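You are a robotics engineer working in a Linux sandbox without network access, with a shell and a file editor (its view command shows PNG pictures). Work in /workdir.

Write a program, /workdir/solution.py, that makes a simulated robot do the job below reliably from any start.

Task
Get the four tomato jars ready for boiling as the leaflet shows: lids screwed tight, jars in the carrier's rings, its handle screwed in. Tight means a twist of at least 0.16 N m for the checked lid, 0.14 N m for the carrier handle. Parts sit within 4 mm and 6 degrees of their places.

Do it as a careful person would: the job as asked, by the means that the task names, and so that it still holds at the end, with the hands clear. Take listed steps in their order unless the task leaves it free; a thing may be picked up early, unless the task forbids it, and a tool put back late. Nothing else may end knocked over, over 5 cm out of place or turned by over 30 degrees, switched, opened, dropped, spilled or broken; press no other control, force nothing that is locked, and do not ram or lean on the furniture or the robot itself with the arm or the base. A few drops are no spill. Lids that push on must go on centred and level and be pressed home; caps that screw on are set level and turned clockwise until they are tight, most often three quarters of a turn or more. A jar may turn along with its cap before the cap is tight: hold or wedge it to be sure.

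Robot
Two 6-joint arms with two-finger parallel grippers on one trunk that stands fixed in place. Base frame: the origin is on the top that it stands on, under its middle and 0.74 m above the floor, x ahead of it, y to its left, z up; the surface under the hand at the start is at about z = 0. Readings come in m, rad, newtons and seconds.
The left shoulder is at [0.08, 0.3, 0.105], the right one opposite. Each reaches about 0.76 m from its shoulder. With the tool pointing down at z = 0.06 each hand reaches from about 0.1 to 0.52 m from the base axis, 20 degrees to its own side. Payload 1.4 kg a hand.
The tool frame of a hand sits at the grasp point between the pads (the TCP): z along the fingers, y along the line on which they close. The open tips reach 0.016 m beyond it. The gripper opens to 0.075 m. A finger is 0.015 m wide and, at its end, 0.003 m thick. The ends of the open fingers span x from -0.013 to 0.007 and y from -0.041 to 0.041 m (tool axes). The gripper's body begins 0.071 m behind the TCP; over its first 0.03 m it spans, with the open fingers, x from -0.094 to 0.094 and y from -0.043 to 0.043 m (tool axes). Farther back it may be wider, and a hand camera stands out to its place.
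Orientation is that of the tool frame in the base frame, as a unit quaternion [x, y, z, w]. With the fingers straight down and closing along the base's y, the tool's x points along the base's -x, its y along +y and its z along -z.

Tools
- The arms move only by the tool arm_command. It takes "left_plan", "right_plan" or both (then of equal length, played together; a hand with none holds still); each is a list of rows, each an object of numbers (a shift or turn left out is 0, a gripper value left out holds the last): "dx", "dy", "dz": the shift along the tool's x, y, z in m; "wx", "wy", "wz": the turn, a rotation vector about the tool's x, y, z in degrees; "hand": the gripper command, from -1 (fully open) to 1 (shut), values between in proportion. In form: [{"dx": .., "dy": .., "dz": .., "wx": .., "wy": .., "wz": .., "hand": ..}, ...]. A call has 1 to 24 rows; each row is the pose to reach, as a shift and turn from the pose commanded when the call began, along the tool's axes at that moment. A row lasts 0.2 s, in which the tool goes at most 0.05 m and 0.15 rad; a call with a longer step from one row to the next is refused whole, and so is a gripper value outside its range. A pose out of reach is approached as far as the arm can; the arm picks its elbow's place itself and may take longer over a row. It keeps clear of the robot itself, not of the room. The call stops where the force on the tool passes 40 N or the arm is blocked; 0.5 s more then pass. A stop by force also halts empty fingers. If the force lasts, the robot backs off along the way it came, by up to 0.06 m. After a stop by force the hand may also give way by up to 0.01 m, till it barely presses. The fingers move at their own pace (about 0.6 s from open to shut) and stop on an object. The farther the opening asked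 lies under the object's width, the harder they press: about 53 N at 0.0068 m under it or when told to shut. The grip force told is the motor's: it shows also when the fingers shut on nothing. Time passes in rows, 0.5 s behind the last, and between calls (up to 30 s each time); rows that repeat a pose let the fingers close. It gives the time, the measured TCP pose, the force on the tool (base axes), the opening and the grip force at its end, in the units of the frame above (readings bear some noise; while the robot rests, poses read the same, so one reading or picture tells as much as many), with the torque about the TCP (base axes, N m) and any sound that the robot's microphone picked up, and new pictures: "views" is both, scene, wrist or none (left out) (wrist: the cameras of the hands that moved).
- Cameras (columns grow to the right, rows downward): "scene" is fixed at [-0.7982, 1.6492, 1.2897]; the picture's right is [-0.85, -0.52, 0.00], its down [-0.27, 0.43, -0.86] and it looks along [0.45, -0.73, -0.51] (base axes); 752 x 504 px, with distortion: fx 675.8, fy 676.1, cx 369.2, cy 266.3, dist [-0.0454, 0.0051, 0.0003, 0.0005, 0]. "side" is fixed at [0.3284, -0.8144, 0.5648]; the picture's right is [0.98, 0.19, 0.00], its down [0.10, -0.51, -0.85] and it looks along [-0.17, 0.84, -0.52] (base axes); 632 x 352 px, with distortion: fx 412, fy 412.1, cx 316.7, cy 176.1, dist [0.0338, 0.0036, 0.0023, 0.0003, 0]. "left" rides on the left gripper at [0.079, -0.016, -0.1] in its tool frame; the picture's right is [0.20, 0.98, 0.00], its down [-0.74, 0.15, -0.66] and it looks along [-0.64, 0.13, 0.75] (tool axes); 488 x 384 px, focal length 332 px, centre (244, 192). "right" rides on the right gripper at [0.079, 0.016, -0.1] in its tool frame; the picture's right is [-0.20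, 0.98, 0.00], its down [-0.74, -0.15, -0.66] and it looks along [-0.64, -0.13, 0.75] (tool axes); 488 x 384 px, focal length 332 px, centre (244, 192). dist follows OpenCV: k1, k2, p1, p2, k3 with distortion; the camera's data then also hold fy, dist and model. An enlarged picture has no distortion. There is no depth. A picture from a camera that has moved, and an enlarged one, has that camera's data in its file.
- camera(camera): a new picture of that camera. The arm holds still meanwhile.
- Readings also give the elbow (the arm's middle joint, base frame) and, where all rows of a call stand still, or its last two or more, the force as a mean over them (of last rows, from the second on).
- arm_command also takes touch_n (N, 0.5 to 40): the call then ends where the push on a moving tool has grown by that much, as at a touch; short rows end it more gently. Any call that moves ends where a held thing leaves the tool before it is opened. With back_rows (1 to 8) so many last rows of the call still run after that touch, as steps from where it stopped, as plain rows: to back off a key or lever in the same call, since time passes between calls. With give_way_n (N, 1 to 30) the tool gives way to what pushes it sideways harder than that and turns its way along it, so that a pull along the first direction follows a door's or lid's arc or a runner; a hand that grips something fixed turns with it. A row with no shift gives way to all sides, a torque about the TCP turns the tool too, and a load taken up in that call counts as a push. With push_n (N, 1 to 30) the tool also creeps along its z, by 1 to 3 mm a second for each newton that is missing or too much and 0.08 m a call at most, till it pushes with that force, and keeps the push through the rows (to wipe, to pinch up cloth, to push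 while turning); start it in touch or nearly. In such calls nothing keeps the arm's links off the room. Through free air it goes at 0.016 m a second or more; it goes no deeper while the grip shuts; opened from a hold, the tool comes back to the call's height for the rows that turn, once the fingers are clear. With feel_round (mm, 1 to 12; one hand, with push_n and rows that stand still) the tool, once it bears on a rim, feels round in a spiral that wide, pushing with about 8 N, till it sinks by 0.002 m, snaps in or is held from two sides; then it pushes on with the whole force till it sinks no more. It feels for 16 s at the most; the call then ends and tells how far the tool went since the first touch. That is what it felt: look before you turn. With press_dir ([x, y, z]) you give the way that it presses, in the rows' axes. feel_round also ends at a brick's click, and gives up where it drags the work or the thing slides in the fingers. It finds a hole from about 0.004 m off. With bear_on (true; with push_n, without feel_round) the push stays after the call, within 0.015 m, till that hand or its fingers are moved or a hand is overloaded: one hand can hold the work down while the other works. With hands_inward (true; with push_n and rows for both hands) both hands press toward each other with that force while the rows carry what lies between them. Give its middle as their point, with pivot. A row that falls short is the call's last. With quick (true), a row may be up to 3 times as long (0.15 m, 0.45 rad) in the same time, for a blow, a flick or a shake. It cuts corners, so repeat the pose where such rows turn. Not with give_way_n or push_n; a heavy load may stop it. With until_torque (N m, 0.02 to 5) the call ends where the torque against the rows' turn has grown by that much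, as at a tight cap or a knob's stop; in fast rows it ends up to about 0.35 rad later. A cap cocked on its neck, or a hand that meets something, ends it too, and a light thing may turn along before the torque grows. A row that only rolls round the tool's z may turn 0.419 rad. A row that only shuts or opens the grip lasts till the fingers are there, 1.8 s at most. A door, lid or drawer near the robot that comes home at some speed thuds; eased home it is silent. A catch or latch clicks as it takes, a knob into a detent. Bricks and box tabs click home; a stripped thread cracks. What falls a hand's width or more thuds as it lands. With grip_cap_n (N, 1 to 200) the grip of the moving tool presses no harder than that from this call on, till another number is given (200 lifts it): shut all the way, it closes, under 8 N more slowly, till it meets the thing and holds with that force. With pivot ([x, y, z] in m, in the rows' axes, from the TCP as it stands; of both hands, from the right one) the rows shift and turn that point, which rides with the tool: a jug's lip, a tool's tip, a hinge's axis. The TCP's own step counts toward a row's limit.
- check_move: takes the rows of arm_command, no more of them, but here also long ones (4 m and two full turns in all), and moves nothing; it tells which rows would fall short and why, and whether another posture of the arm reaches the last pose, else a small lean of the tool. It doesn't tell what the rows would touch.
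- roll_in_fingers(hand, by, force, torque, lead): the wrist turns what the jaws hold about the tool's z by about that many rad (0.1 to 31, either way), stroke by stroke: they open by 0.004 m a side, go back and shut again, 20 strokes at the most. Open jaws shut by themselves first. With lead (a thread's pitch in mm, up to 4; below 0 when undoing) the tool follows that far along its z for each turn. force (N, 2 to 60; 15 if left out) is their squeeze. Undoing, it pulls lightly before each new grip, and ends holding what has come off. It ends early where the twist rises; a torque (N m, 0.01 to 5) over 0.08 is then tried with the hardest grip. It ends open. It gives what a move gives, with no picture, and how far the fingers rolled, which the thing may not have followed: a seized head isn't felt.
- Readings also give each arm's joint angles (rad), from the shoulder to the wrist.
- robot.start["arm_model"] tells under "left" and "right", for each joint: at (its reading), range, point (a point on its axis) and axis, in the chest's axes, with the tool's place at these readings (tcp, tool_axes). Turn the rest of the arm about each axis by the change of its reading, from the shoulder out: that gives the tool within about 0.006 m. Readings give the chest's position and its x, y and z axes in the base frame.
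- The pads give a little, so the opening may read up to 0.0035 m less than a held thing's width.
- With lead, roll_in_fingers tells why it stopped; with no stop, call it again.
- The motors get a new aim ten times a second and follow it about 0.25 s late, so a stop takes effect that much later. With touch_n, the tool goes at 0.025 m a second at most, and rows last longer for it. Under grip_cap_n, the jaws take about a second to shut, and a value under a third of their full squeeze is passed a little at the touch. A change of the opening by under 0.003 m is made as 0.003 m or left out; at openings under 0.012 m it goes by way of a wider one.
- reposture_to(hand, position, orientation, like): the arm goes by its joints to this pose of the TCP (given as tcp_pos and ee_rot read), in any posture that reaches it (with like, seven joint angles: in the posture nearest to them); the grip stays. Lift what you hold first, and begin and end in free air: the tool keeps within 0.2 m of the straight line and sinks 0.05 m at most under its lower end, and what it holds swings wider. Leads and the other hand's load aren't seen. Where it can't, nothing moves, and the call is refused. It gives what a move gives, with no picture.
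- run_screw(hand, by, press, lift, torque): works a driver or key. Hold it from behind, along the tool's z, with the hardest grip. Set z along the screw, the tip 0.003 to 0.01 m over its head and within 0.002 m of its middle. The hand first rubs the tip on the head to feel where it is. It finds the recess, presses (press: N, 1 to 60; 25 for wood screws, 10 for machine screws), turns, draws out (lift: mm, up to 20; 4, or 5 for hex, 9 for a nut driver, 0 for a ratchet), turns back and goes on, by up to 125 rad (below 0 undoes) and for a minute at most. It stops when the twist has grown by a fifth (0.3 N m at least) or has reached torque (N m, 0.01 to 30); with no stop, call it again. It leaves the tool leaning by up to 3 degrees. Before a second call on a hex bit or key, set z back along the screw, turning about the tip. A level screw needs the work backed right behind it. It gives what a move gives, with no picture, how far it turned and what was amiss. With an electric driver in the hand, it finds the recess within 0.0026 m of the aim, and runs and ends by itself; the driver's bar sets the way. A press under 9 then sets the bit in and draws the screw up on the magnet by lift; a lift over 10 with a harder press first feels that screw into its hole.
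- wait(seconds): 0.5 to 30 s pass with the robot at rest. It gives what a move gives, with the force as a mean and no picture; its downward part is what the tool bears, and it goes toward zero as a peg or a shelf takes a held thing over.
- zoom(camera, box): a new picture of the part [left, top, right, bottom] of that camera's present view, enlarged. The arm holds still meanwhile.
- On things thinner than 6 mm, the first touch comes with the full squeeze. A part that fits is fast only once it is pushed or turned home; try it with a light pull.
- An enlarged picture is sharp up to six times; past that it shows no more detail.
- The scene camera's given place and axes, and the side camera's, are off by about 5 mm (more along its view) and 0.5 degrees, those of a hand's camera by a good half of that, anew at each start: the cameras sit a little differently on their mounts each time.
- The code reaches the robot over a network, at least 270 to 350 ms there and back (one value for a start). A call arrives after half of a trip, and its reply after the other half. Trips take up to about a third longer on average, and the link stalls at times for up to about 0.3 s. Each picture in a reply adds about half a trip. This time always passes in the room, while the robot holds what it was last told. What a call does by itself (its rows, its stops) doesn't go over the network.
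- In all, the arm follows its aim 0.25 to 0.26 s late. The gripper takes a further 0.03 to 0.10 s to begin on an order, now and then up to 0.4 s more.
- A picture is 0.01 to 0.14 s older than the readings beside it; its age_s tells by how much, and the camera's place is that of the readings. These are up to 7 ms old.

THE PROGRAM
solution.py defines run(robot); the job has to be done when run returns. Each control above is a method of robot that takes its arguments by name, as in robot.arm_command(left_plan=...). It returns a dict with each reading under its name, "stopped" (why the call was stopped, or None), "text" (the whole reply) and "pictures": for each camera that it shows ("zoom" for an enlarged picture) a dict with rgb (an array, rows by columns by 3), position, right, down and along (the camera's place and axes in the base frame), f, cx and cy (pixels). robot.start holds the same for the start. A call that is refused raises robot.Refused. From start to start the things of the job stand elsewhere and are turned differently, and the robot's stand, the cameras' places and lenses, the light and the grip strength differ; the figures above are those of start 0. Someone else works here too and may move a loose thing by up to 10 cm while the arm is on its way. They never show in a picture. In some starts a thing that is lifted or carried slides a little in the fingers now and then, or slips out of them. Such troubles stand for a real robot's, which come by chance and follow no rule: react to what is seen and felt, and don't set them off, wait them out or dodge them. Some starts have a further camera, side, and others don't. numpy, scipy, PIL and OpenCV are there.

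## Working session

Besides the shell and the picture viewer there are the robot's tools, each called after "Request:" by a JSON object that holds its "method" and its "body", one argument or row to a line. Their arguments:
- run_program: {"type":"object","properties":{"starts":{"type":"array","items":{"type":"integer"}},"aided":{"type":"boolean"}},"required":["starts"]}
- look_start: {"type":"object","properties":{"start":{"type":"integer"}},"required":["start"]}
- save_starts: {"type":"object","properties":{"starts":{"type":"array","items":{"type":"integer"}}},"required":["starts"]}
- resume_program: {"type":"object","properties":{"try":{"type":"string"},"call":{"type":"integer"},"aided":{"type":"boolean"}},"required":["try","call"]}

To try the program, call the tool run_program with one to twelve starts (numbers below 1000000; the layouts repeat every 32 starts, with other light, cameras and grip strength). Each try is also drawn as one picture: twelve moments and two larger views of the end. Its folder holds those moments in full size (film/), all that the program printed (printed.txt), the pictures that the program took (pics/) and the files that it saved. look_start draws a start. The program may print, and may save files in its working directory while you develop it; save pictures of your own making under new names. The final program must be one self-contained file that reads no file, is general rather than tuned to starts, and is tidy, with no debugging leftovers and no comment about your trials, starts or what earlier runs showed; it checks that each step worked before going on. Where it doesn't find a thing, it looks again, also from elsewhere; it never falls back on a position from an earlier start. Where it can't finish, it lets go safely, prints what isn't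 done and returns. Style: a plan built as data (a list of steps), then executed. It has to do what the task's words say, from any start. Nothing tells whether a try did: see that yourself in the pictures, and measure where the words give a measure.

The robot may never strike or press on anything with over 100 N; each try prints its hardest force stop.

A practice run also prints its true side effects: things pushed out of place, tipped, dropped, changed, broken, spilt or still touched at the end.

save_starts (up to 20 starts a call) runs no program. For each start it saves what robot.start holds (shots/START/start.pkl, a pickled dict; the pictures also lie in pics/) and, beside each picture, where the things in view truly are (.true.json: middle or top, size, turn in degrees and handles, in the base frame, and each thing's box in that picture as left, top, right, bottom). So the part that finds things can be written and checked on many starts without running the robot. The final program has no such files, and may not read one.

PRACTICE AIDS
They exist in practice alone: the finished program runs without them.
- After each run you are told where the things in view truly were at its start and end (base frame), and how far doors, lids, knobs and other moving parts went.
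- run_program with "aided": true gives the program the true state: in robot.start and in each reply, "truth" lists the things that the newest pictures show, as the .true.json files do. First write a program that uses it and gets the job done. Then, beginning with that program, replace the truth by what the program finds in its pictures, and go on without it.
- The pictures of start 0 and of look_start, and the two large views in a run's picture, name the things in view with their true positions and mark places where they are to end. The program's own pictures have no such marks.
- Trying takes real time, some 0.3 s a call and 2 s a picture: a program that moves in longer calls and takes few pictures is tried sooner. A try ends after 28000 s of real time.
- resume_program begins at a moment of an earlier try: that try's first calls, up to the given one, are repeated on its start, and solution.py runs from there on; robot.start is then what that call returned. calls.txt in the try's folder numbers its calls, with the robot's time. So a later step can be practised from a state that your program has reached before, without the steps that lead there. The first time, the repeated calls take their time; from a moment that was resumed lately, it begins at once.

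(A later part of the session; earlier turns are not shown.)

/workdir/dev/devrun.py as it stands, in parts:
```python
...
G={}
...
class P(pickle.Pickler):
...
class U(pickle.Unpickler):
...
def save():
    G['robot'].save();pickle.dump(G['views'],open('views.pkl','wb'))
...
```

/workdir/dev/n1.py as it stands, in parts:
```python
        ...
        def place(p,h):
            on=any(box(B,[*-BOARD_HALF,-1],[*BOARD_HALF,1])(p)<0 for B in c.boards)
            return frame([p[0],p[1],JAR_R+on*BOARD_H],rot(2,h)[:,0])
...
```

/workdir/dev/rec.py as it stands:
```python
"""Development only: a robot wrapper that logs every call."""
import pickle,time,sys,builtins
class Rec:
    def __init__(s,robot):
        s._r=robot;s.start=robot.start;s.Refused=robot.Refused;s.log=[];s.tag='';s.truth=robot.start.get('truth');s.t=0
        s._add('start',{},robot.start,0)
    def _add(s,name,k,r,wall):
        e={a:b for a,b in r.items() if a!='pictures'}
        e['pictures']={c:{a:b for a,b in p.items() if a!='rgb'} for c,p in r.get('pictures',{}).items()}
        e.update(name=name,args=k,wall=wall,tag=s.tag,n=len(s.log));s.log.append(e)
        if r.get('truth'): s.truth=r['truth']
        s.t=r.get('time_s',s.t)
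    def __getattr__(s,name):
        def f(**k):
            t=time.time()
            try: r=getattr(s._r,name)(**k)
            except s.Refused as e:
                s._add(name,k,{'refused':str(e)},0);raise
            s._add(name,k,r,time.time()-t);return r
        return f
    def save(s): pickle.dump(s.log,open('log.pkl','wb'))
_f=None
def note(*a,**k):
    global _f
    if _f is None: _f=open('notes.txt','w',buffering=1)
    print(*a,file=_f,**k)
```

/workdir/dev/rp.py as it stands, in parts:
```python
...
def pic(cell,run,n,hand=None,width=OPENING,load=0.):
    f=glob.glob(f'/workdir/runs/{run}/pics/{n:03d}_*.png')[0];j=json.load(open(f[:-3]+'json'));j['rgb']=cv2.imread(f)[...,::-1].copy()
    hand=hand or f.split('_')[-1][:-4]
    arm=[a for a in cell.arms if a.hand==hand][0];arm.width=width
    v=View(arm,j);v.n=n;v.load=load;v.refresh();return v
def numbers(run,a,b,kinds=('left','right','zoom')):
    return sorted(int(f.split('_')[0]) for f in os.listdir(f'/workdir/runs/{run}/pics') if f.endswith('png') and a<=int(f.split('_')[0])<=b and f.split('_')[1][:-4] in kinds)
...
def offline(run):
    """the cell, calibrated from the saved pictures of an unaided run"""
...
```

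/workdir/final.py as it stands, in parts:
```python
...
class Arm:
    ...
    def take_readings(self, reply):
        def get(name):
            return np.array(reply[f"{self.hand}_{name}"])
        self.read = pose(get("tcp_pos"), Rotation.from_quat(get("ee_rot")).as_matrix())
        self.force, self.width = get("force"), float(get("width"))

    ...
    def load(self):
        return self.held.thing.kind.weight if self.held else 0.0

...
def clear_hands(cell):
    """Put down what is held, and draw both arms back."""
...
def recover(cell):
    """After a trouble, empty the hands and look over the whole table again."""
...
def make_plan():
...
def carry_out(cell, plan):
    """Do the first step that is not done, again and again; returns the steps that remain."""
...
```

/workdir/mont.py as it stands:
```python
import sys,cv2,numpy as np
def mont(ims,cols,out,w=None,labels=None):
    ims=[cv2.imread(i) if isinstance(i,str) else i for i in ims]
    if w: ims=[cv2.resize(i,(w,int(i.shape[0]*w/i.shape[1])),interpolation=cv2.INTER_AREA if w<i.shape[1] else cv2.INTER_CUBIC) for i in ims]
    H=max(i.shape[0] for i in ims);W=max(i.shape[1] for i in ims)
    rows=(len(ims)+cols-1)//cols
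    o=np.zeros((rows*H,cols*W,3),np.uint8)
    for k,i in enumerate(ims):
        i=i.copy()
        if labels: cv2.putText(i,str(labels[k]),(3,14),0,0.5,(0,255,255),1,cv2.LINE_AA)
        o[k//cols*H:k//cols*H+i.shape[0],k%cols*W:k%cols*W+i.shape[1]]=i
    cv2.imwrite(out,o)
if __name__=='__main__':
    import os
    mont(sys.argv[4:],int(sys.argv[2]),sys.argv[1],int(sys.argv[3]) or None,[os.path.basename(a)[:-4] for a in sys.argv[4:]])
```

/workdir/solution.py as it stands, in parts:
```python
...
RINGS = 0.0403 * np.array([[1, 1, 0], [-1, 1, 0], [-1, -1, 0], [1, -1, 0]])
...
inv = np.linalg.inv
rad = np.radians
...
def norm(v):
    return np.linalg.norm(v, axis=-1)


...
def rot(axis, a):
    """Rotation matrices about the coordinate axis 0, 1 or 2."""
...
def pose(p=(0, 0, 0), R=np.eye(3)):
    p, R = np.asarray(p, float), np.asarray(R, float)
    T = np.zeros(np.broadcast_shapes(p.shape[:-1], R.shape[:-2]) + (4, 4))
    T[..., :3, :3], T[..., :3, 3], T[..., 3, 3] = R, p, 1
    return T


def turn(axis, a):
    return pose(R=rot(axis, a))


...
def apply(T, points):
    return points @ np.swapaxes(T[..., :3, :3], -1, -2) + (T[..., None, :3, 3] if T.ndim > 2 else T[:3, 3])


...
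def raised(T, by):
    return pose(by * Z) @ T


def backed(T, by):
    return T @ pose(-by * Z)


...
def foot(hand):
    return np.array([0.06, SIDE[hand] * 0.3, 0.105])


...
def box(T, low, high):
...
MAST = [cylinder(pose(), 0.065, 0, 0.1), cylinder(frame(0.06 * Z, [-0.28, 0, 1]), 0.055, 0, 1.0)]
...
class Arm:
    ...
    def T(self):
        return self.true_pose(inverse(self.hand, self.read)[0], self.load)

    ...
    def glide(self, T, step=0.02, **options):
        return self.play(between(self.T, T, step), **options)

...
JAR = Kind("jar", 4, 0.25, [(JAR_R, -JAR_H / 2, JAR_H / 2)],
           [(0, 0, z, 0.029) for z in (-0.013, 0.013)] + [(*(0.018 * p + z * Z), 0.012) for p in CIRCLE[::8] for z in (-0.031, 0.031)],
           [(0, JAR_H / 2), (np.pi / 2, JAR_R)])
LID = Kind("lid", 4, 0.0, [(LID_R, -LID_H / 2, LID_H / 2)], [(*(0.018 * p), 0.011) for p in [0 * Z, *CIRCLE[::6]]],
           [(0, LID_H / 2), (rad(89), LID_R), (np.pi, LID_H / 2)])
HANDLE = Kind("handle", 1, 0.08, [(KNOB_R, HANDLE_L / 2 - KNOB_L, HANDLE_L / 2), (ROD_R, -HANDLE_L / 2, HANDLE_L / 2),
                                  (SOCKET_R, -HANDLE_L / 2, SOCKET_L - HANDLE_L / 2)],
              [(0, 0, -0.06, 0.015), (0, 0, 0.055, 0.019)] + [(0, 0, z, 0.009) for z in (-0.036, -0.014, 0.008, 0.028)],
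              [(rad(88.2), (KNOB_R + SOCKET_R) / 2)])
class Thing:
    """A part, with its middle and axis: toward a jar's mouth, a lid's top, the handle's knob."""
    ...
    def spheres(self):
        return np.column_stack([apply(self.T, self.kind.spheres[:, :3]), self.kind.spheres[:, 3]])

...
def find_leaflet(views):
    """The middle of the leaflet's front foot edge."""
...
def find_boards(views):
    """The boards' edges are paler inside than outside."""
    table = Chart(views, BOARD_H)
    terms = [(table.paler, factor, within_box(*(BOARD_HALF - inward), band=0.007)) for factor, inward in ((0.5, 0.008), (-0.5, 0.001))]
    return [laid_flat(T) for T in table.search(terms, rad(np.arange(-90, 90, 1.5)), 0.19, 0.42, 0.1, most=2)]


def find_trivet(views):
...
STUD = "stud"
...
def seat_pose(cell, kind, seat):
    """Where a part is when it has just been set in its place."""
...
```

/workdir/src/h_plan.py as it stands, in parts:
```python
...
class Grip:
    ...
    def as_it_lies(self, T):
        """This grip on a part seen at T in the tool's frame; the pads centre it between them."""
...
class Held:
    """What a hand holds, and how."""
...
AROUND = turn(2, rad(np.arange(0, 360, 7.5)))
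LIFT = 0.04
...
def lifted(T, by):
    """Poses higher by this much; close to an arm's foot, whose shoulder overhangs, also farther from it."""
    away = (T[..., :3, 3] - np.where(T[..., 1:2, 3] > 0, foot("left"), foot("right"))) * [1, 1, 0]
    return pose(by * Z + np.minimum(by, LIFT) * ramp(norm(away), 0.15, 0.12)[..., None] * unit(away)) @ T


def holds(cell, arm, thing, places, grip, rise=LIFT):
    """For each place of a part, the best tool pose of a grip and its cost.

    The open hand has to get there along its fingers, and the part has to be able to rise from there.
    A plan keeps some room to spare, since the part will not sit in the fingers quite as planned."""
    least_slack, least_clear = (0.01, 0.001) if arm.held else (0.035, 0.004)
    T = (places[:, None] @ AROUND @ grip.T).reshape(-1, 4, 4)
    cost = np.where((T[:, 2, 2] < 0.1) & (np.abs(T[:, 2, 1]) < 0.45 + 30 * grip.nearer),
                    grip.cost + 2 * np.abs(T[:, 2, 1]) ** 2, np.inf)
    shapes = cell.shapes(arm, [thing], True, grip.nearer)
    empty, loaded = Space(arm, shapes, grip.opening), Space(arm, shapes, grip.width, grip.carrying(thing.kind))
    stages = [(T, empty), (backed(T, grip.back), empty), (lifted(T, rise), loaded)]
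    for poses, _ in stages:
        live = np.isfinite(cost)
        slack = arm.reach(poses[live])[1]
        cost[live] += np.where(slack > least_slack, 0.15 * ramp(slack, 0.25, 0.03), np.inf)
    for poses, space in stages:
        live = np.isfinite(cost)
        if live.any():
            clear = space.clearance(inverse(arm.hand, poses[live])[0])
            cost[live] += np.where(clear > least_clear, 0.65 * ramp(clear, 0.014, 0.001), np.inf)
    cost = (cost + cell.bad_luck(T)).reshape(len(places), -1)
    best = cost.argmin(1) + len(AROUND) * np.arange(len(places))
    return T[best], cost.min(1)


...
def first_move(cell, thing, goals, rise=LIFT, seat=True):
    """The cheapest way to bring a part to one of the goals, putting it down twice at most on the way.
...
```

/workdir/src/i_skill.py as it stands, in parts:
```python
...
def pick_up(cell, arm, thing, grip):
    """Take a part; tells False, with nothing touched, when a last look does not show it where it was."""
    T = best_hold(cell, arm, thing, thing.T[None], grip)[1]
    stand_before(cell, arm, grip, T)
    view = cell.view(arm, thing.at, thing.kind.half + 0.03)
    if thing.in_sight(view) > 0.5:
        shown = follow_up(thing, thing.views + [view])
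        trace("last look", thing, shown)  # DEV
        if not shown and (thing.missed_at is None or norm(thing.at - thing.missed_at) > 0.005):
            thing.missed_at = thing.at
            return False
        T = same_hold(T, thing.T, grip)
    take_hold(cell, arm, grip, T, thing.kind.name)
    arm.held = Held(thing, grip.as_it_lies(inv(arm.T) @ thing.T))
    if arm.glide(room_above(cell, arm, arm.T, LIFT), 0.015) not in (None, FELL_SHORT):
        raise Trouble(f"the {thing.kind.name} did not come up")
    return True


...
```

```bash
cd /workdir; sed -n '1296,1400p' solution.py; sed -n '/^def map_table/,/^def choose/p' solution.py; ls runs/061_start192004/pics | grep zoom.png | sort -n | tail -32 | tr '\n' ' '; python3 - <<'E'
import sys,os
sys.path[:0]=['/workdir']
from mont import mont
d='/workdir/runs/061_start192004/pics/'
fs=sorted([f for f in os.listdir(d) if f.endswith('zoom.png')],key=lambda f:int(f.split('_')[0]))
sel=fs[-36:-18]
mont([d+f for f in sel],6,'/workdir/v/a.png',240,[f[:-4] for f in sel])
E
```

```text
class Cell:
    """Both arms, and all that has been found on the table."""

    def __init__(self, robot):
        self.arms = [Arm(robot, hand) for hand in SIDE]
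        self.carrier = self.leaflet = self.rings = None
        self.boards, self.trivets, self.things, self.misses = [], [], [], []
        self.mapped, self.surveys = False, 0
        self.rng = np.random.default_rng(0)

    def other(self, arm):
        return self.arms[arm is self.arms[0]]

    def nearer_arm(self, point):
        return min(self.arms, key=lambda arm: norm(point - foot(arm.hand)))

    def loose(self, kind):
        return [thing for thing in self.things if thing.kind is kind and thing.seat is None]

    def seated(self, kind, seat):
        return next((thing for thing in self.things if thing.kind is kind and thing.seat == seat), None)

    def empty_rings(self):
        return self.rings[[self.seated(JAR, k) is None for k in range(len(RINGS))]]

    def over_carrier(self, thing):
        return norm((thing.T - self.carrier)[:2, 3]) < PLATE_R + 0.02

    def move_carrier(self, carrier):
        for thing in self.things:
            if thing.seat is not None:
                thing.T = pose(apply(carrier @ inv(self.carrier), thing.at))
        self.carrier = carrier

    def carrier_in(self, view):
        """The carrier's pose as the holes of its empty rings show it, and how many more of them show than fail to."""
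        for thing in self.things:
            view.hide(thing.spheres())
        carrier, hits, misses = track_carrier(view, self.carrier, self.empty_rings())
        return carrier, hits - misses

    def ring_is_free(self, view, seat):
        """Whether every jar is known to be elsewhere, or else the view shows the holes of this ring."""
        middle = apply(self.carrier, self.rings[seat] + PLATE_H * Z)
        holes = norm(view.on_level(dark_spots(view, middle, 0.04), PLATE_H) - middle) < 0.022
        return sum(thing.kind is JAR for thing in self.things) == JAR.count or holes.sum() > 3

    @contextlib.contextmanager
    def risking(self, T):
        """Remember a tool pose if the work there goes wrong."""
        try:
            yield
        except Trouble:
            self.misses.append(T)
            raise

    def bad_luck(self, T):
        """A cost for tool poses like those at which something went wrong."""
        return sum(3 * ramp(norm(T[:, :3, 3] - miss[:3, 3]), 0.03, 0.01) * ramp(norm((T - miss)[:, :3, :2]).sum(1), 0.8, 0.3)
                   for miss in self.misses) + np.zeros(len(T))

    def supports(self):
        return [level(-SKIM)] + [box(T, [*-BOARD_HALF, -0.1], [*BOARD_HALF, BOARD_H - SKIM]) for T in self.boards]

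    def obstacles(self, skip=()):
        front, half = (pose(0.44 * X), 0.4) if self.leaflet is None else (self.leaflet, 0.22)
        shapes = MAST + [box(front @ pose(-0.003 * X, rot(1, 0.45)), [0, -half, -0.1], [0.3, half, 0.3])]
        shapes += [box(T, [0, -TRIVET_HALF, 0], [0.18, TRIVET_HALF, TRIVET_H]) for T in self.trivets]
        shapes += [cylinder(T @ pose(PEG_AT * X), 0.003, 0, 0.022) for T in self.boards if T[1, 3] < self.carrier[1, 3]]
        if self.carrier is not None:
            shapes += [cylinder(self.carrier, PLATE_R, -0.1, PLATE_H - SKIM)]
            shapes += [cylinder(self.carrier @ pose(ring), RING_R - 0.002, 0, RING_TOP - 0.002) for ring in RINGS]
        return shapes + [shape for thing in self.things if thing not in skip for shape in thing.shapes()]

    def shapes(self, arm, skip=(), parked=False, nearer=0.0):
        """All that an arm has to keep clear of; until the table is mapped, that is the whole height of a jar."""
        other = self.other(arm)
        shapes = [robot_shape(other.hand, PARK if parked else other.q, other.width, 0.02),
                  cylinder(pose(foot(other.hand)), 0.065, -0.1, 0.04)]
        if not self.mapped:
            shapes.append(lambda p: np.maximum(p[..., 2] - 0.1, 0.135 - norm(p[..., :2] - foot(arm.hand)[:2])))
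        return shapes + self.supports() + [shrunk(shape, nearer) for shape in self.obstacles([*skip, arm.held and arm.held.thing])]

    def go(self, arm, goal, width=None, margin=0.022):
        """Move an arm, with what it holds, to these joint angles; an empty hand goes to this width."""
        width = None if arm.held else width
        if np.abs(arm.q - goal).max() < 0.02 and width is None:
            return
        load = arm.held.grip.carrying(arm.held.thing.kind) if arm.held else NOTHING
        space = Space(arm, self.shapes(arm) + [level(0.012)], max(arm.width, width or 0), load)
        for margin in margin + np.array([0, 0.02, 0.04]):
            way = space.route(arm.q, goal, margin, self.rng) or space.route(arm.q, goal, 0.01, self.rng)
            if way and arm.follow(way, grip=None if width is None else 1 - 2 * width / OPENING):
                return
        raise NoWay(f"found no free way for the {arm.hand} arm")

    def park(self, arm):
        if np.abs(arm.q - PARK).max() > 0.15:
            self.go(arm, PARK, OPENING)

    def view(self, arm, at=None, radius=0.0):
        view = arm.look(at, radius)
        other = self.other(arm)
        view.hide(np.vstack([BODY, robot_spheres(arm.hand, arm.q, arm.width)[8:13], robot_spheres(other.hand, other.q, other.width)]))
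def map_table(cell):
    """Find the carrier, calibrate both arms on it, and find all else."""
    for arm in cell.arms:
        arm.errors = ERROR_MEAN.copy()
        if arm.T[2, 3] < 0.15:
            arm.follow([arm.q, arm.q - [0, 0.35, 0, 0, 0, 0]])
    views = cell.survey(0.12 * (cell.surveys > 0))
    inward = [view for view in views if view.q[0] > 0]
    sightings = list(filter(None, (sight_carrier(view, [0.3, 0], 0.28) for view in inward)))
    if not sightings:
        raise Trouble("did not find the carrier")
    guess = laid_flat(max(sightings, key=lambda sighting: sighting.holes.sum()).carrier())
    cell.carrier = calibrate(cell.arms, sightings, guess)[0]
    cell.calibrate_arms(inward)
    for arm in cell.arms:
        arm.white = white_of([view for view in views if view.arm is arm])
    for view in views:
        view.refresh()
    cell.leaflet = find_leaflet(views)
    if cell.leaflet is None:
        raise Trouble("did not find the leaflet")
    cell.boards, cell.trivets = find_boards(views), find_trivet(views)
    cell.rings = RINGS[np.argsort(-norm(apply(cell.carrier, RINGS) - foot("left")))]
    find_parts(cell, views)


def find_parts(cell, views):
    """Find the loose parts in these pictures; while some are missing, in new ones from other places."""
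    likely = [(kind, seat_pose(cell, kind, seat)) for kind, seat in open_seats(cell)]
    try:
        for shaken in (0.12, 0.2, None):
            if cell.take_stock(views, likely) or shaken is None:
                break
            views = cell.survey(shaken)
    finally:
        cell.mapped = True
    for kind, seat in open_seats(cell):
        for thing in cell.loose(kind):
            if norm(thing.at - seat_pose(cell, kind, seat)[:3, 3]) < 0.012 and (kind is not JAR or thing.stands):
                with reported(f"see if the {kind.name} has got to its place"):
                    confirm(cell, cell.nearer_arm(thing.at), thing, seat)


def choose(cell, kind, goal, rise=LIFT):
1294_zoom.png 1296_zoom.png 1298_zoom.png 1300_zoom.png 1304_zoom.png 1307_zoom.png 1361_zoom.png 1363_zoom.png 1365_zoom.png 1367_zoom.png 1369_zoom.png 1371_zoom.png 1373_zoom.png 1375_zoom.png 1377_zoom.png 1379_zoom.png 1383_zoom.png 1386_zoom.png 1440_zoom.png 1442_zoom.png 1444_zoom.png 1446_zoom.png 1448_zoom.png 1450_zoom.png 1452_zoom.png 1454_zoom.png 1456_zoom.png 1458_zoom.png 1462_zoom.png 1465_zoom.png 1519_zoom.png 1521_zoom.png 
```

View /workdir/v/a.png

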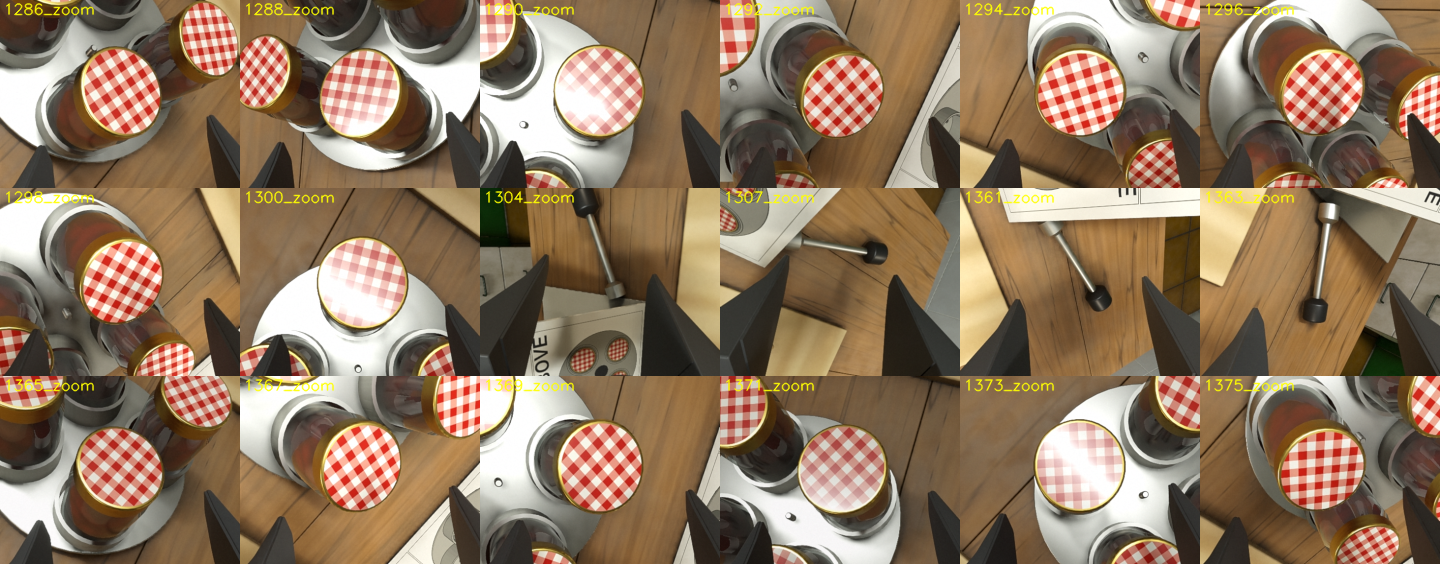

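```bash
cd /workdir; sed -n '/^def best_hold/,/^def open_fingers/p' solution.py; grep -n "def room_above" -A14 solution.py; grep -n "lifted(" solution.py; cat dev/build.py | head -40; sed -n 1,200p dev/devrun.py; awk '$2>2040 && $2<2330' runs/061_start192004/calls.txt | awk '{printf "%s:%s:%s ",$1,$2,substr($4,1,1)}'; tail -3 runs/061_start192004/calls.txt
```

```text
def best_hold(cell, arm, thing, places, grip, rise=LIFT):
    """The best of these places for a grip, and the tool's pose there."""
    T, cost = holds(cell, arm, thing, places, grip, rise)
    if np.isinf(cost.min()):
        raise Trouble(f"the {arm.hand} arm has no room for the {thing.kind.name}")
    return places[cost.argmin()], T[cost.argmin()]


def same_hold(T, place, grip):
    """The tool's pose for a grip on a part at this place that is turned most like T."""
    options = place @ turn(2, rad(np.arange(0, 360, 0.25))) @ grip.T
    return options[norm((options - T)[:, :3, :3].reshape(-1, 9)).argmin()]


def room_above(cell, arm, T, rise):
    """A pose above T for the loaded hand: by rise at least, and above the jars if the arm can."""
    poses = lifted(T, np.arange(rise, max(rise, 0.17 - T[2, 3]) + 0.005, 0.01)[:, None])
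    space = Space(arm, cell.shapes(arm), arm.width, arm.held.grip.carrying(arm.held.thing.kind))
    return poses[max(np.cumprod(space.rate(poses, 0.06)[1] > 0.004).sum() - 1, 0)]


def stand_before(cell, arm, grip, T, alone=True):
    if alone:
        cell.park(cell.other(arm))
    with cell.risking(T):
        cell.go(arm, inverse(arm.hand, backed(T, grip.back))[0], grip.opening)


def close_fingers(arm, grip, name):
    arm.set_grip(grip.width - 0.01)
    if not -0.005 < arm.width - grip.width < 0.002:
        arm.set_grip(grip.opening)
        raise Trouble(f"the fingers did not close on the {name} as they should")


def take_hold(cell, arm, grip, T, name):
    """Move the open hand along its fingers to T, and close it there."""
    with cell.risking(T):
        arm.settle(backed(T, grip.back), 0.002, 4)
        if not arm.feel_toward(T):
            arm.settle(T)
        if norm((arm.T - T)[:3, 3]) > 0.005:
            raise Trouble(f"the fingers met something on their way to the {name}")
        close_fingers(arm, grip, name)


def open_fingers(arm, grip, push=0):
1806:def room_above(cell, arm, T, rise):
1807-    """A pose above T for the loaded hand: by rise at least, and above the jars if the arm can."""
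1808-    poses = lifted(T, np.arange(rise, max(rise, 0.17 - T[2, 3]) + 0.005, 0.01)[:, None])
1809-    space = Space(arm, cell.shapes(arm), arm.width, arm.held.grip.carrying(arm.held.thing.kind))
1810-    return poses[max(np.cumprod(space.rate(poses, 0.06)[1] > 0.004).sum() - 1, 0)]
1811-
1812-
1813-def stand_before(cell, arm, grip, T, alone=True):
1814-    if alone:
1815-        cell.park(cell.other(arm))
1816-    with cell.risking(T):
1817-        cell.go(arm, inverse(arm.hand, backed(T, grip.back))[0], grip.opening)
1818-
1819-
1820-def close_fingers(arm, grip, name):
1638:def lifted(T, by):
1655:    stages = [(T, empty), (backed(T, grip.back), empty), (lifted(T, rise), loaded)]
1808:    poses = lifted(T, np.arange(rise, max(rise, 0.17 - T[2, 3]) + 0.005, 0.01)[:, None])
import glob,sys,re
parts=[]
for f in sorted(glob.glob('/workdir/src/[a-j]_*.py')):
    parts.append(''.join(l for l in open(f) if not l.rstrip().endswith('# DEV')).strip('\n'))
s='\n\n\n'.join(parts)+'\n'
assert 'trace(' not in s
compile(s,'solution.py','exec')
open('/workdir/final.py','w').write(s)
if sys.argv[1]=='final': open('/workdir/solution.py','w').write(s)
else: open('/workdir/solution.py','w').write(f"import sys\nsys.path[:0]=['/workdir/src','/workdir/dev']\nfrom {sys.argv[1]} import run\n")
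print(len(s.split('\n')),'lines')
"""Development only: runs the job with logs, and can go on from a saved step."""
import os,sys,pickle,time,traceback,glob,io
import g_cell,h_plan,i_skill,j_main
from j_main import *
from rec import *
np.set_printoptions(precision=1,suppress=True,linewidth=250)
G={}
NAMES={'JAR':JAR,'LID':LID,'HANDLE':HANDLE}
class P(pickle.Pickler):
    def persistent_id(s,o):
        if isinstance(o,Rec): return 'robot'
        if isinstance(o,Kind): return o.name.upper()
        if isinstance(o,Sighting): return 'none'
class U(pickle.Unpickler):
    def persistent_load(s,k): return G.get('robot') if k=='robot' else NAMES.get(k)
def true_of(t):
    r=G['robot'];c=[x for x in (r.truth or []) if x['name'].split()[-1]==t.kind.name]
    if not c: return ''
    x=min(c,key=lambda x:norm(t.at-x['centre']));return f" err{(t.at-x['centre'])*1e3} tt{x['tilt']} ty{x['yaw']:.0f}"
def fmt(w,prev):
    if isinstance(w,Thing): return f"{w.kind.name}{(w.at*1e3).round().astype(int)} t{np.degrees(angle(w.T[:3,2],Z)):.0f} h{np.degrees(np.arctan2(w.T[1,2],w.T[0,2])):.0f}"+true_of(w)
    if isinstance(w,Arm): return f"{w.hand[0]}{w.T[:3,3]*1e3} F{w.force} M{w.torque[2]:.2f} w{w.width*1e3:.1f} g{w.grip_force:.0f}"
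    if isinstance(w,np.ndarray) and w.shape==(4,4) and isinstance(prev,Arm): return f"off{(prev.T-w)[:3,3]*1e3} {np.degrees(norm(untwist(inv(w)@prev.T)[3:])):.1f}deg"
    if isinstance(w,str) and '\n' in w: return ' | '.join(l for l in w.split('\n') if not l.startswith(('left_','right_','time_s','chest','truth','right joints','left joints')))[:400]
    if isinstance(w,tuple): return ' '.join(str(np.round(np.asarray(x)*1e3).astype(int)) for x in w)
    return str(w)
def trace(*words):
    r=G['robot'];n=G['base']+len(r.log)-1
    note(f"{r.t:6.1f} c{n} v{len(G['views'])}",*[fmt(w,p) for w,p in zip(words,(None,)+words)])
    if words[0] in('STEP','MARK'):
        with open(f'state_{r.t:.1f}.pkl','wb') as f: P(f).dump((G['cell'],n))
        save()
def save():
    G['robot'].save();pickle.dump(G['views'],open('views.pkl','wb'))
for m in (g_cell,h_plan,i_skill,j_main): m.trace=trace
_view=Cell.view
def view(s,arm,*a):
    v=_view(s,arm,*a);G['views'].append(dict(hand=arm.hand,q=v.q,f=v.f,centre=v.centre,width=v.width,load=v.load,T=v.T,tool=v.tool,white=arm.white,n=len(G['robot'].log)-1,truth=G['robot'].truth,free=cv2.imencode('.png',v.free)[1],jpg=cv2.imencode('.jpg',v.rgb,[1,97,cv2.IMWRITE_JPEG_SAMPLING_FACTOR,cv2.IMWRITE_JPEG_SAMPLING_FACTOR_444])[1]));return v
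Cell.view=view
def begin(robot):
    r=G['robot']=Rec(robot);G['views']=[];G['base']=0
    if robot.start.get('time_s',1)==0: cell=Cell(r)
    else:
        no=os.getcwd().split('start')[-1];f=min(sorted(glob.glob(f"/workdir/runs/*_start{no}/state_*.pkl"))[::-1],key=lambda f:abs(float(f.split('state_')[1][:-4])-robot.start['time_s']));note('from',f,robot.start['time_s'])
        cell,G['base']=U(open(f,'rb')).load()
    G['cell']=cell;return cell
def runner(job):
    def run(robot):
        cell=begin(robot)
        try: job(cell)
        except Exception: print(traceback.format_exc()[-600:]);note(traceback.format_exc())
        save();print('t %.0f cpu %.0f'%(G['robot'].t,time.process_time()))
    return run
@runner
def run(cell):
    remaining=carry_out(cell,make_plan());trace('MARK');clear_hands(cell)
    print("Not done from: "+remaining[0].name if remaining else "All done.")
979:2041.7:a 980:2042.1:z 981:2045.1:a 982:2045.5:z 983:2048.5:a 984:2048.9:z 985:2051.2:a 986:2051.6:z 987:2056.5:a 988:2056.9:z 989:2059.0:a 990:2059.4:z 991:2061.9:a 992:2062.3:z 993:2066.9:a 994:2067.3:z 995:2070.6:a 996:2071.0:z 997:2077.3:a 998:2083.1:a 999:2083.5:z 1000:2089.8:a 1001:2093.1:a 1002:2093.4:z 1003:2095.6:a 1004:2097.3:a 1005:2103.0:a 1006:2105.0:a 1007:2108.2:a 1008:2108.7:c 1009:2111.9:a 1010:2112.3:c 1011:2118.2:a 1012:2121.2:a 1013:2121.6:c 1014:2123.9:a 1015:2124.3:c 1016:2126.9:a 1017:2127.3:c 1018:2130.0:a 1019:2130.4:c 1020:2132.8:a 1021:2133.2:c 1022:2135.3:a 1023:2135.7:c 1024:2137.9:a 1025:2138.3:c 1026:2141.4:a 1027:2141.8:c 1028:2144.1:a 1029:2144.4:c 1030:2148.4:a 1031:2151.7:a 1032:2152.0:c 1033:2155.3:a 1034:2155.7:c 1035:2161.7:a 1036:2164.8:a 1037:2165.2:c 1038:2167.5:a 1039:2167.9:c 1040:2170.6:a 1041:2171.0:c 1042:2173.6:a 1043:2174.0:c 1044:2176.5:a 1045:2176.9:c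 1046:2179.0:a 1047:2179.4:c 1048:2181.7:a 1049:2182.0:c 1050:2185.1:a 1051:2185.5:c 1052:2187.8:a 1053:2188.1:c 1054:2195.2:a 1055:2195.6:z 1056:2198.5:a 1057:2198.9:z 1058:2202.9:a 1059:2203.3:z 1060:2206.4:a 1061:2206.8:z 1062:2209.2:a 1063:2209.6:z 1064:2212.5:a 1065:2212.8:z 1066:2215.1:a 1067:2215.5:z 1068:2218.4:a 1069:2218.8:z 1070:2221.1:a 1071:2221.5:z 1072:2224.4:a 1073:2224.8:z 1074:2230.8:a 1075:2236.6:a 1076:2237.6:a 1077:2238.0:z 1078:2243.9:a 1079:2247.3:a 1080:2247.7:z 1081:2249.8:a 1082:2251.4:a 1083:2257.2:a 1084:2259.0:a 1085:2262.3:a 1086:2262.8:c 1087:2266.1:a 1088:2266.4:c 1089:2272.3:a 1090:2275.4:a 1091:2275.7:c 1092:2278.0:a 1093:2278.4:c 1094:2281.1:a 1095:2281.5:c 1096:2284.2:a 1097:2284.5:c 1098:2287.0:a 1099:2287.4:c 1100:2289.5:a 1101:2289.8:c 1102:2292.1:a 1103:2292.5:c 1104:2295.6:a 1105:2296.0:c 1106:2298.3:a 1107:2298.7:c 1108:2302.7:a 1109:2305.9:a 1110:2306.3:c 1111:2309.6:a 1112:2310.0:c 1113:2315.9:a 1114:2319.0:a 1115:2319.4:c 1116:2321.7:a 1117:2322.0:c 1118:2324.7:a 1119:2325.1:c 1120:2327.8:a 1121:2328.1:c 1445 2983.4 s arm_command
1446 2983.8 s zoom
1447 2987.6 s arm_command
```

```bash
cd /workdir; cp -r src src_060; python3 - <<'E'
def sub(p,old,new):
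    s=open(p).read(); assert s.count(old)==1,(p,old); open(p,'w').write(s.replace(old,new))
sub('src/g_cell.py','''    def obstacles(self, skip=()):
        front, half = (pose(0.44 * X), 0.4) if self.leaflet is None else (self.leaflet, 0.22)
        shapes = MAST + [box(front @ pose(-0.003 * X, rot(1, 0.45)), [0, -half, -0.1], [0.3, half, 0.3])]
''','''    def leaflet_shape(self):
        front, half = (pose(0.44 * X), 0.4) if self.leaflet is None else (self.leaflet, 0.22)
        return box(front @ pose(-0.003 * X, rot(1, 0.45)), [0, -half, -0.1], [0.3, half, 0.3])

    def obstacles(self, skip=()):
        shapes = MAST + [self.leaflet_shape()]
''')
sub('src/h_plan.py','''def holds(cell, arm, thing, places, grip, rise=LIFT):
''','''def drawn_out(cell, thing, places):
    """For each place of a part, the least shift along the leaflet that leaves it room to rise past the leaflet's edge."""
    shifts = pose(0.025 * np.array([0, 1, -1, 2, -2, 3, -3])[:, None] * cell.leaflet[:3, 1])
    centres, radii = apply(raised(places, LIFT), thing.kind.spheres[:, :3]), thing.kind.spheres[:, 3]
    free = [(cell.leaflet_shape()(centres + shift[:3, 3]) - radii).min(1) > 0.008 for shift in shifts]
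    return shifts[np.argmax(free, 0)]


def holds(cell, arm, thing, places, grip, rise=LIFT):
''')
sub('src/h_plan.py','''    stages = [(T, empty), (backed(T, grip.back), empty), (lifted(T, rise), loaded)]
''','''    out = drawn_out(cell, thing, places).repeat(len(AROUND), 0) @ T
    stages = [(T, empty), (backed(T, grip.back), empty), (lifted(out, rise), loaded)]
''')
sub('src/i_skill.py','''    arm.held = Held(thing, grip.as_it_lies(inv(arm.T) @ thing.T))
    if arm.glide(room''','''    arm.held = Held(thing, grip.as_it_lies(inv(arm.T) @ thing.T))
    shift = drawn_out(cell, thing, thing.T[None])[0]
    if shift[:3, 3].any():
        arm.glide(raised(shift @ arm.T, 0.008), 0.012)
    if arm.glide(room''')
E
cat > dev/q62.py <<'E'
from rp import *
import time
run='061_start192004'
cell=offline(run)
z=numbers(run,1,400,('zoom',))[0]
views=[pic(cell,run,n) for n in numbers(run,1,z,('left','right'))]
cell.leaflet=find_leaflet(views);cell.boards,cell.trivets=find_boards(views),find_trivet(views)
print('leaflet',cell.leaflet[:3,3]*1e3,len(cell.boards))
cell.rings=RINGS[np.argsort(-norm(apply(cell.carrier,RINGS)-foot('left')))]
for k in range(4):
    for kind in (JAR,LID):
        t=Thing(kind,seat_pose(cell,kind,k));t.seat=k;t.down=t.tight=True
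        if kind is LID: t.T[2,3]=0.087
        cell.things.append(t)
cell.mapped=True;cell.surveys=1
for a in cell.arms: a.robot=None
pickle.dump(cell.leaflet,open('/tmp/l.pkl','wb'))
with open('/workdir/dev/cell_192004.pkl','wb') as f: P(f).dump(cell)
h=Thing(HANDLE,pose([.562,-.152,.014])@turn(2,rad(22-90))@turn(1,rad(88.2)));cell.things.append(h)
goal=seat_pose(cell,HANDLE,STUD)[None]
print('shift',drawn_out(cell,h,h.T[None])[0][:3,3]*1e3, drawn_out(cell,h,goal)[0][:3,3])
t=time.time();c,arm,grip,place=first_move(cell,h,goal,0.1);print('new',c,arm.hand,grip.height,None if place is None else place[:3,3]*1e3,time.time()-t)
h_plan.drawn_out=lambda c,t,p:np.repeat(np.eye(4)[None],len(p),0)
print('old',first_move(cell,h,goal,0.1)[0])
E
cd dev; python3 q62.py; sed -n '/^def set_handle/,/^def tighten_handle/p' ../solution.py; sed -n '/^class Arm/,/def reach/p' ../solution.py
```

```text
6 16 22 [0.3 0.1 0. ]
leaflet [501. 129.   0.] 2
shift [  0. -25.  -0.] [-0.  0.  0.]
new 3.1543571411642084 right 0.012 [145.  -50.   13.8] 2.169740676879883
old inf
def set_handle(cell, seat):
    """Stand the handle on the stud between the four jars."""
    rise = 0.095
    handle = choose(cell, HANDLE, seat_pose(cell, HANDLE, seat), rise)
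    measure_load(cell, cell.nearer_arm(handle.at))
    places = seat_pose(cell, HANDLE, seat)[None]
    arm = fetch(cell, handle, places, rise)
    set_on_stud(cell, arm, bring_over(cell, arm, places, rise))
    confirm(cell, arm, let_go(arm), seat)


def tighten_handle(cell, seat):
class Arm:
    """One arm: read is the tool's pose by the readings, T its true pose, and aim what the motors were last told."""

    def __init__(self, robot, hand):
        self.robot, self.hand = robot, hand
        self.errors = ERROR_MEAN.copy()
        self.held, self.white = None, np.ones(3)
        self.take_readings(robot.start)
        self.aim = self.read
        self.trim = np.zeros(6)
        self.lens = robot.start["pictures"][hand]
        self.given_mount = inv(self.read) @ camera_pose(self.lens)

    def take_readings(self, reply):
        def get(name):
            return np.array(reply[f"{self.hand}_{name}"])
        self.read = pose(get("tcp_pos"), Rotation.from_quat(get("ee_rot")).as_matrix())
        self.force, self.width = get("force"), float(get("width"))

    def joint_error(self, q, load, errors):
        J, tcp = jacobian(self.hand, q)
        drift = np.concatenate([errors[18:21] + np.cross(errors[21:], tcp - [0.4, 0.3 * SIDE[self.hand], 0.13]),
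                                np.broadcast_to(errors[21:], tcp.shape)], -1)
        Jt = np.swapaxes(J, -1, -2)
        dq = (Jt @ np.linalg.solve(J @ Jt + 1e-5 * np.eye(6), drift[..., None]))[..., 0]
        dq = dq * 0.15 / np.maximum(np.abs(dq).max(-1, keepdims=True), 0.15)
        return errors[:6] + errors[6:12] * gravity_torque(self.hand, q, load) + dq

    def true_pose(self, q, load, errors=None):
        return forward(self.hand, q + self.joint_error(q, load, self.errors if errors is None else errors))

    @property
    def load(self):
        return self.held.thing.kind.weight if self.held else 0.0

    @property
    def mount(self):
        return self.given_mount @ twist(self.errors[12:18])

    @property
    def T(self):
        return self.true_pose(inverse(self.hand, self.read)[0], self.load)

    @property
    def q(self):
        return inverse(self.hand, self.T)[0]

    def read_joints(self, q, rounds=5):
        """What the joints read when they truly are at q."""
        read = q
        for _ in range(rounds):
            read = q - self.joint_error(read, self.load, self.errors)
        return read

    def reach(self, T):
```

```bash
cd /workdir/dev; cat > x19.py <<'E'
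from devrun import *
import devrun
def run(robot):
    r=G['robot']=Rec(robot);G['views']=[];G['base']=0
    cell=G['cell']=U(open('/workdir/dev/cell_192004.pkl','rb')).load()
    for a in cell.arms:
        a.robot=r;a.take_readings(robot.start);a.aim=a.read
    try:
        recover(cell)
        remaining=carry_out(cell,make_plan());clear_hands(cell)
        print("Not done from: "+remaining[0].name if remaining else "All done.")
    except Exception: print(traceback.format_exc()[-900:]);note(traceback.format_exc())
    save()
E
python3 build.py x19
```

```text
2447 lines
```

Request:
{"method": "resume_program", "body": {
  "try": "061_start192004",
  "call": 1085,
  "aided": true
}}

```text
start 192004: the program ran to its end; ended at 2851 s after 278 calls; force stops 0; side effects: none; picture: runs/063_start192004/film.png
truly, at the start (base frame, m): jar carrier middle [0.312, 0.121, 0.016], turned -104.0 degrees; tomato jar middle [0.313, 0.539, 0.027], turned 0.0 degrees; tomato jar middle [0.217, 0.339, 0.051], turned -147.0 degrees; tomato jar middle [0.311, 0.339, 0.051], turned 139.0 degrees; tomato jar middle [0.418, 0.333, 0.051], turned 46.0 degrees; checked lid middle [0.361, -0.068, 0.016], turned -172.0 degrees; checked lid middle [0.201, -0.223, 0.012], turned -94.0 degrees; checked lid middle [0.446, -0.075, 0.016], turned 74.0 degrees; checked lid middle [0.393, -0.218, 0.016], turned 130.0 degrees; carrier handle middle [0.46, -0.173, 0.024], turned 96.0 degrees; jar board middle [0.323, 0.369, 0.005], turned -93.0 degrees; lid board middle [0.335, -0.123, 0.011], turned -90.0 degrees; preserves leaflet middle [0.595, 0.127, 0.133], turned -90.0 degrees; trivet base middle [0.575, 0.467, 0.011], turned -90.0 degrees
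truly, at the end (base frame, m): jar carrier middle [0.314, 0.121, 0.016], turned -104.0 degrees; tomato jar middle [0.284, 0.172, 0.05], turned -62.0 degrees; tomato jar middle [0.364, 0.15, 0.05], turned -110.0 degrees; tomato jar middle [0.344, 0.072, 0.05], turned 89.0 degrees; tomato jar middle [0.267, 0.091, 0.05], turned 120.0 degrees; checked lid middle [0.344, 0.072, 0.087], turned -101.0 degrees; checked lid middle [0.284, 0.172, 0.087], turned 16.0 degrees; checked lid middle [0.364, 0.15, 0.087], turned -122.0 degrees; checked lid middle [0.267, 0.091, 0.087], turned -133.0 degrees; carrier handle middle [0.314, 0.121, 0.078], turned -176.0 degrees; jar board middle [0.323, 0.369, 0.005], turned -93.0 degrees; lid board middle [0.335, -0.123, 0.011], turned -90.0 degrees
All done.
```

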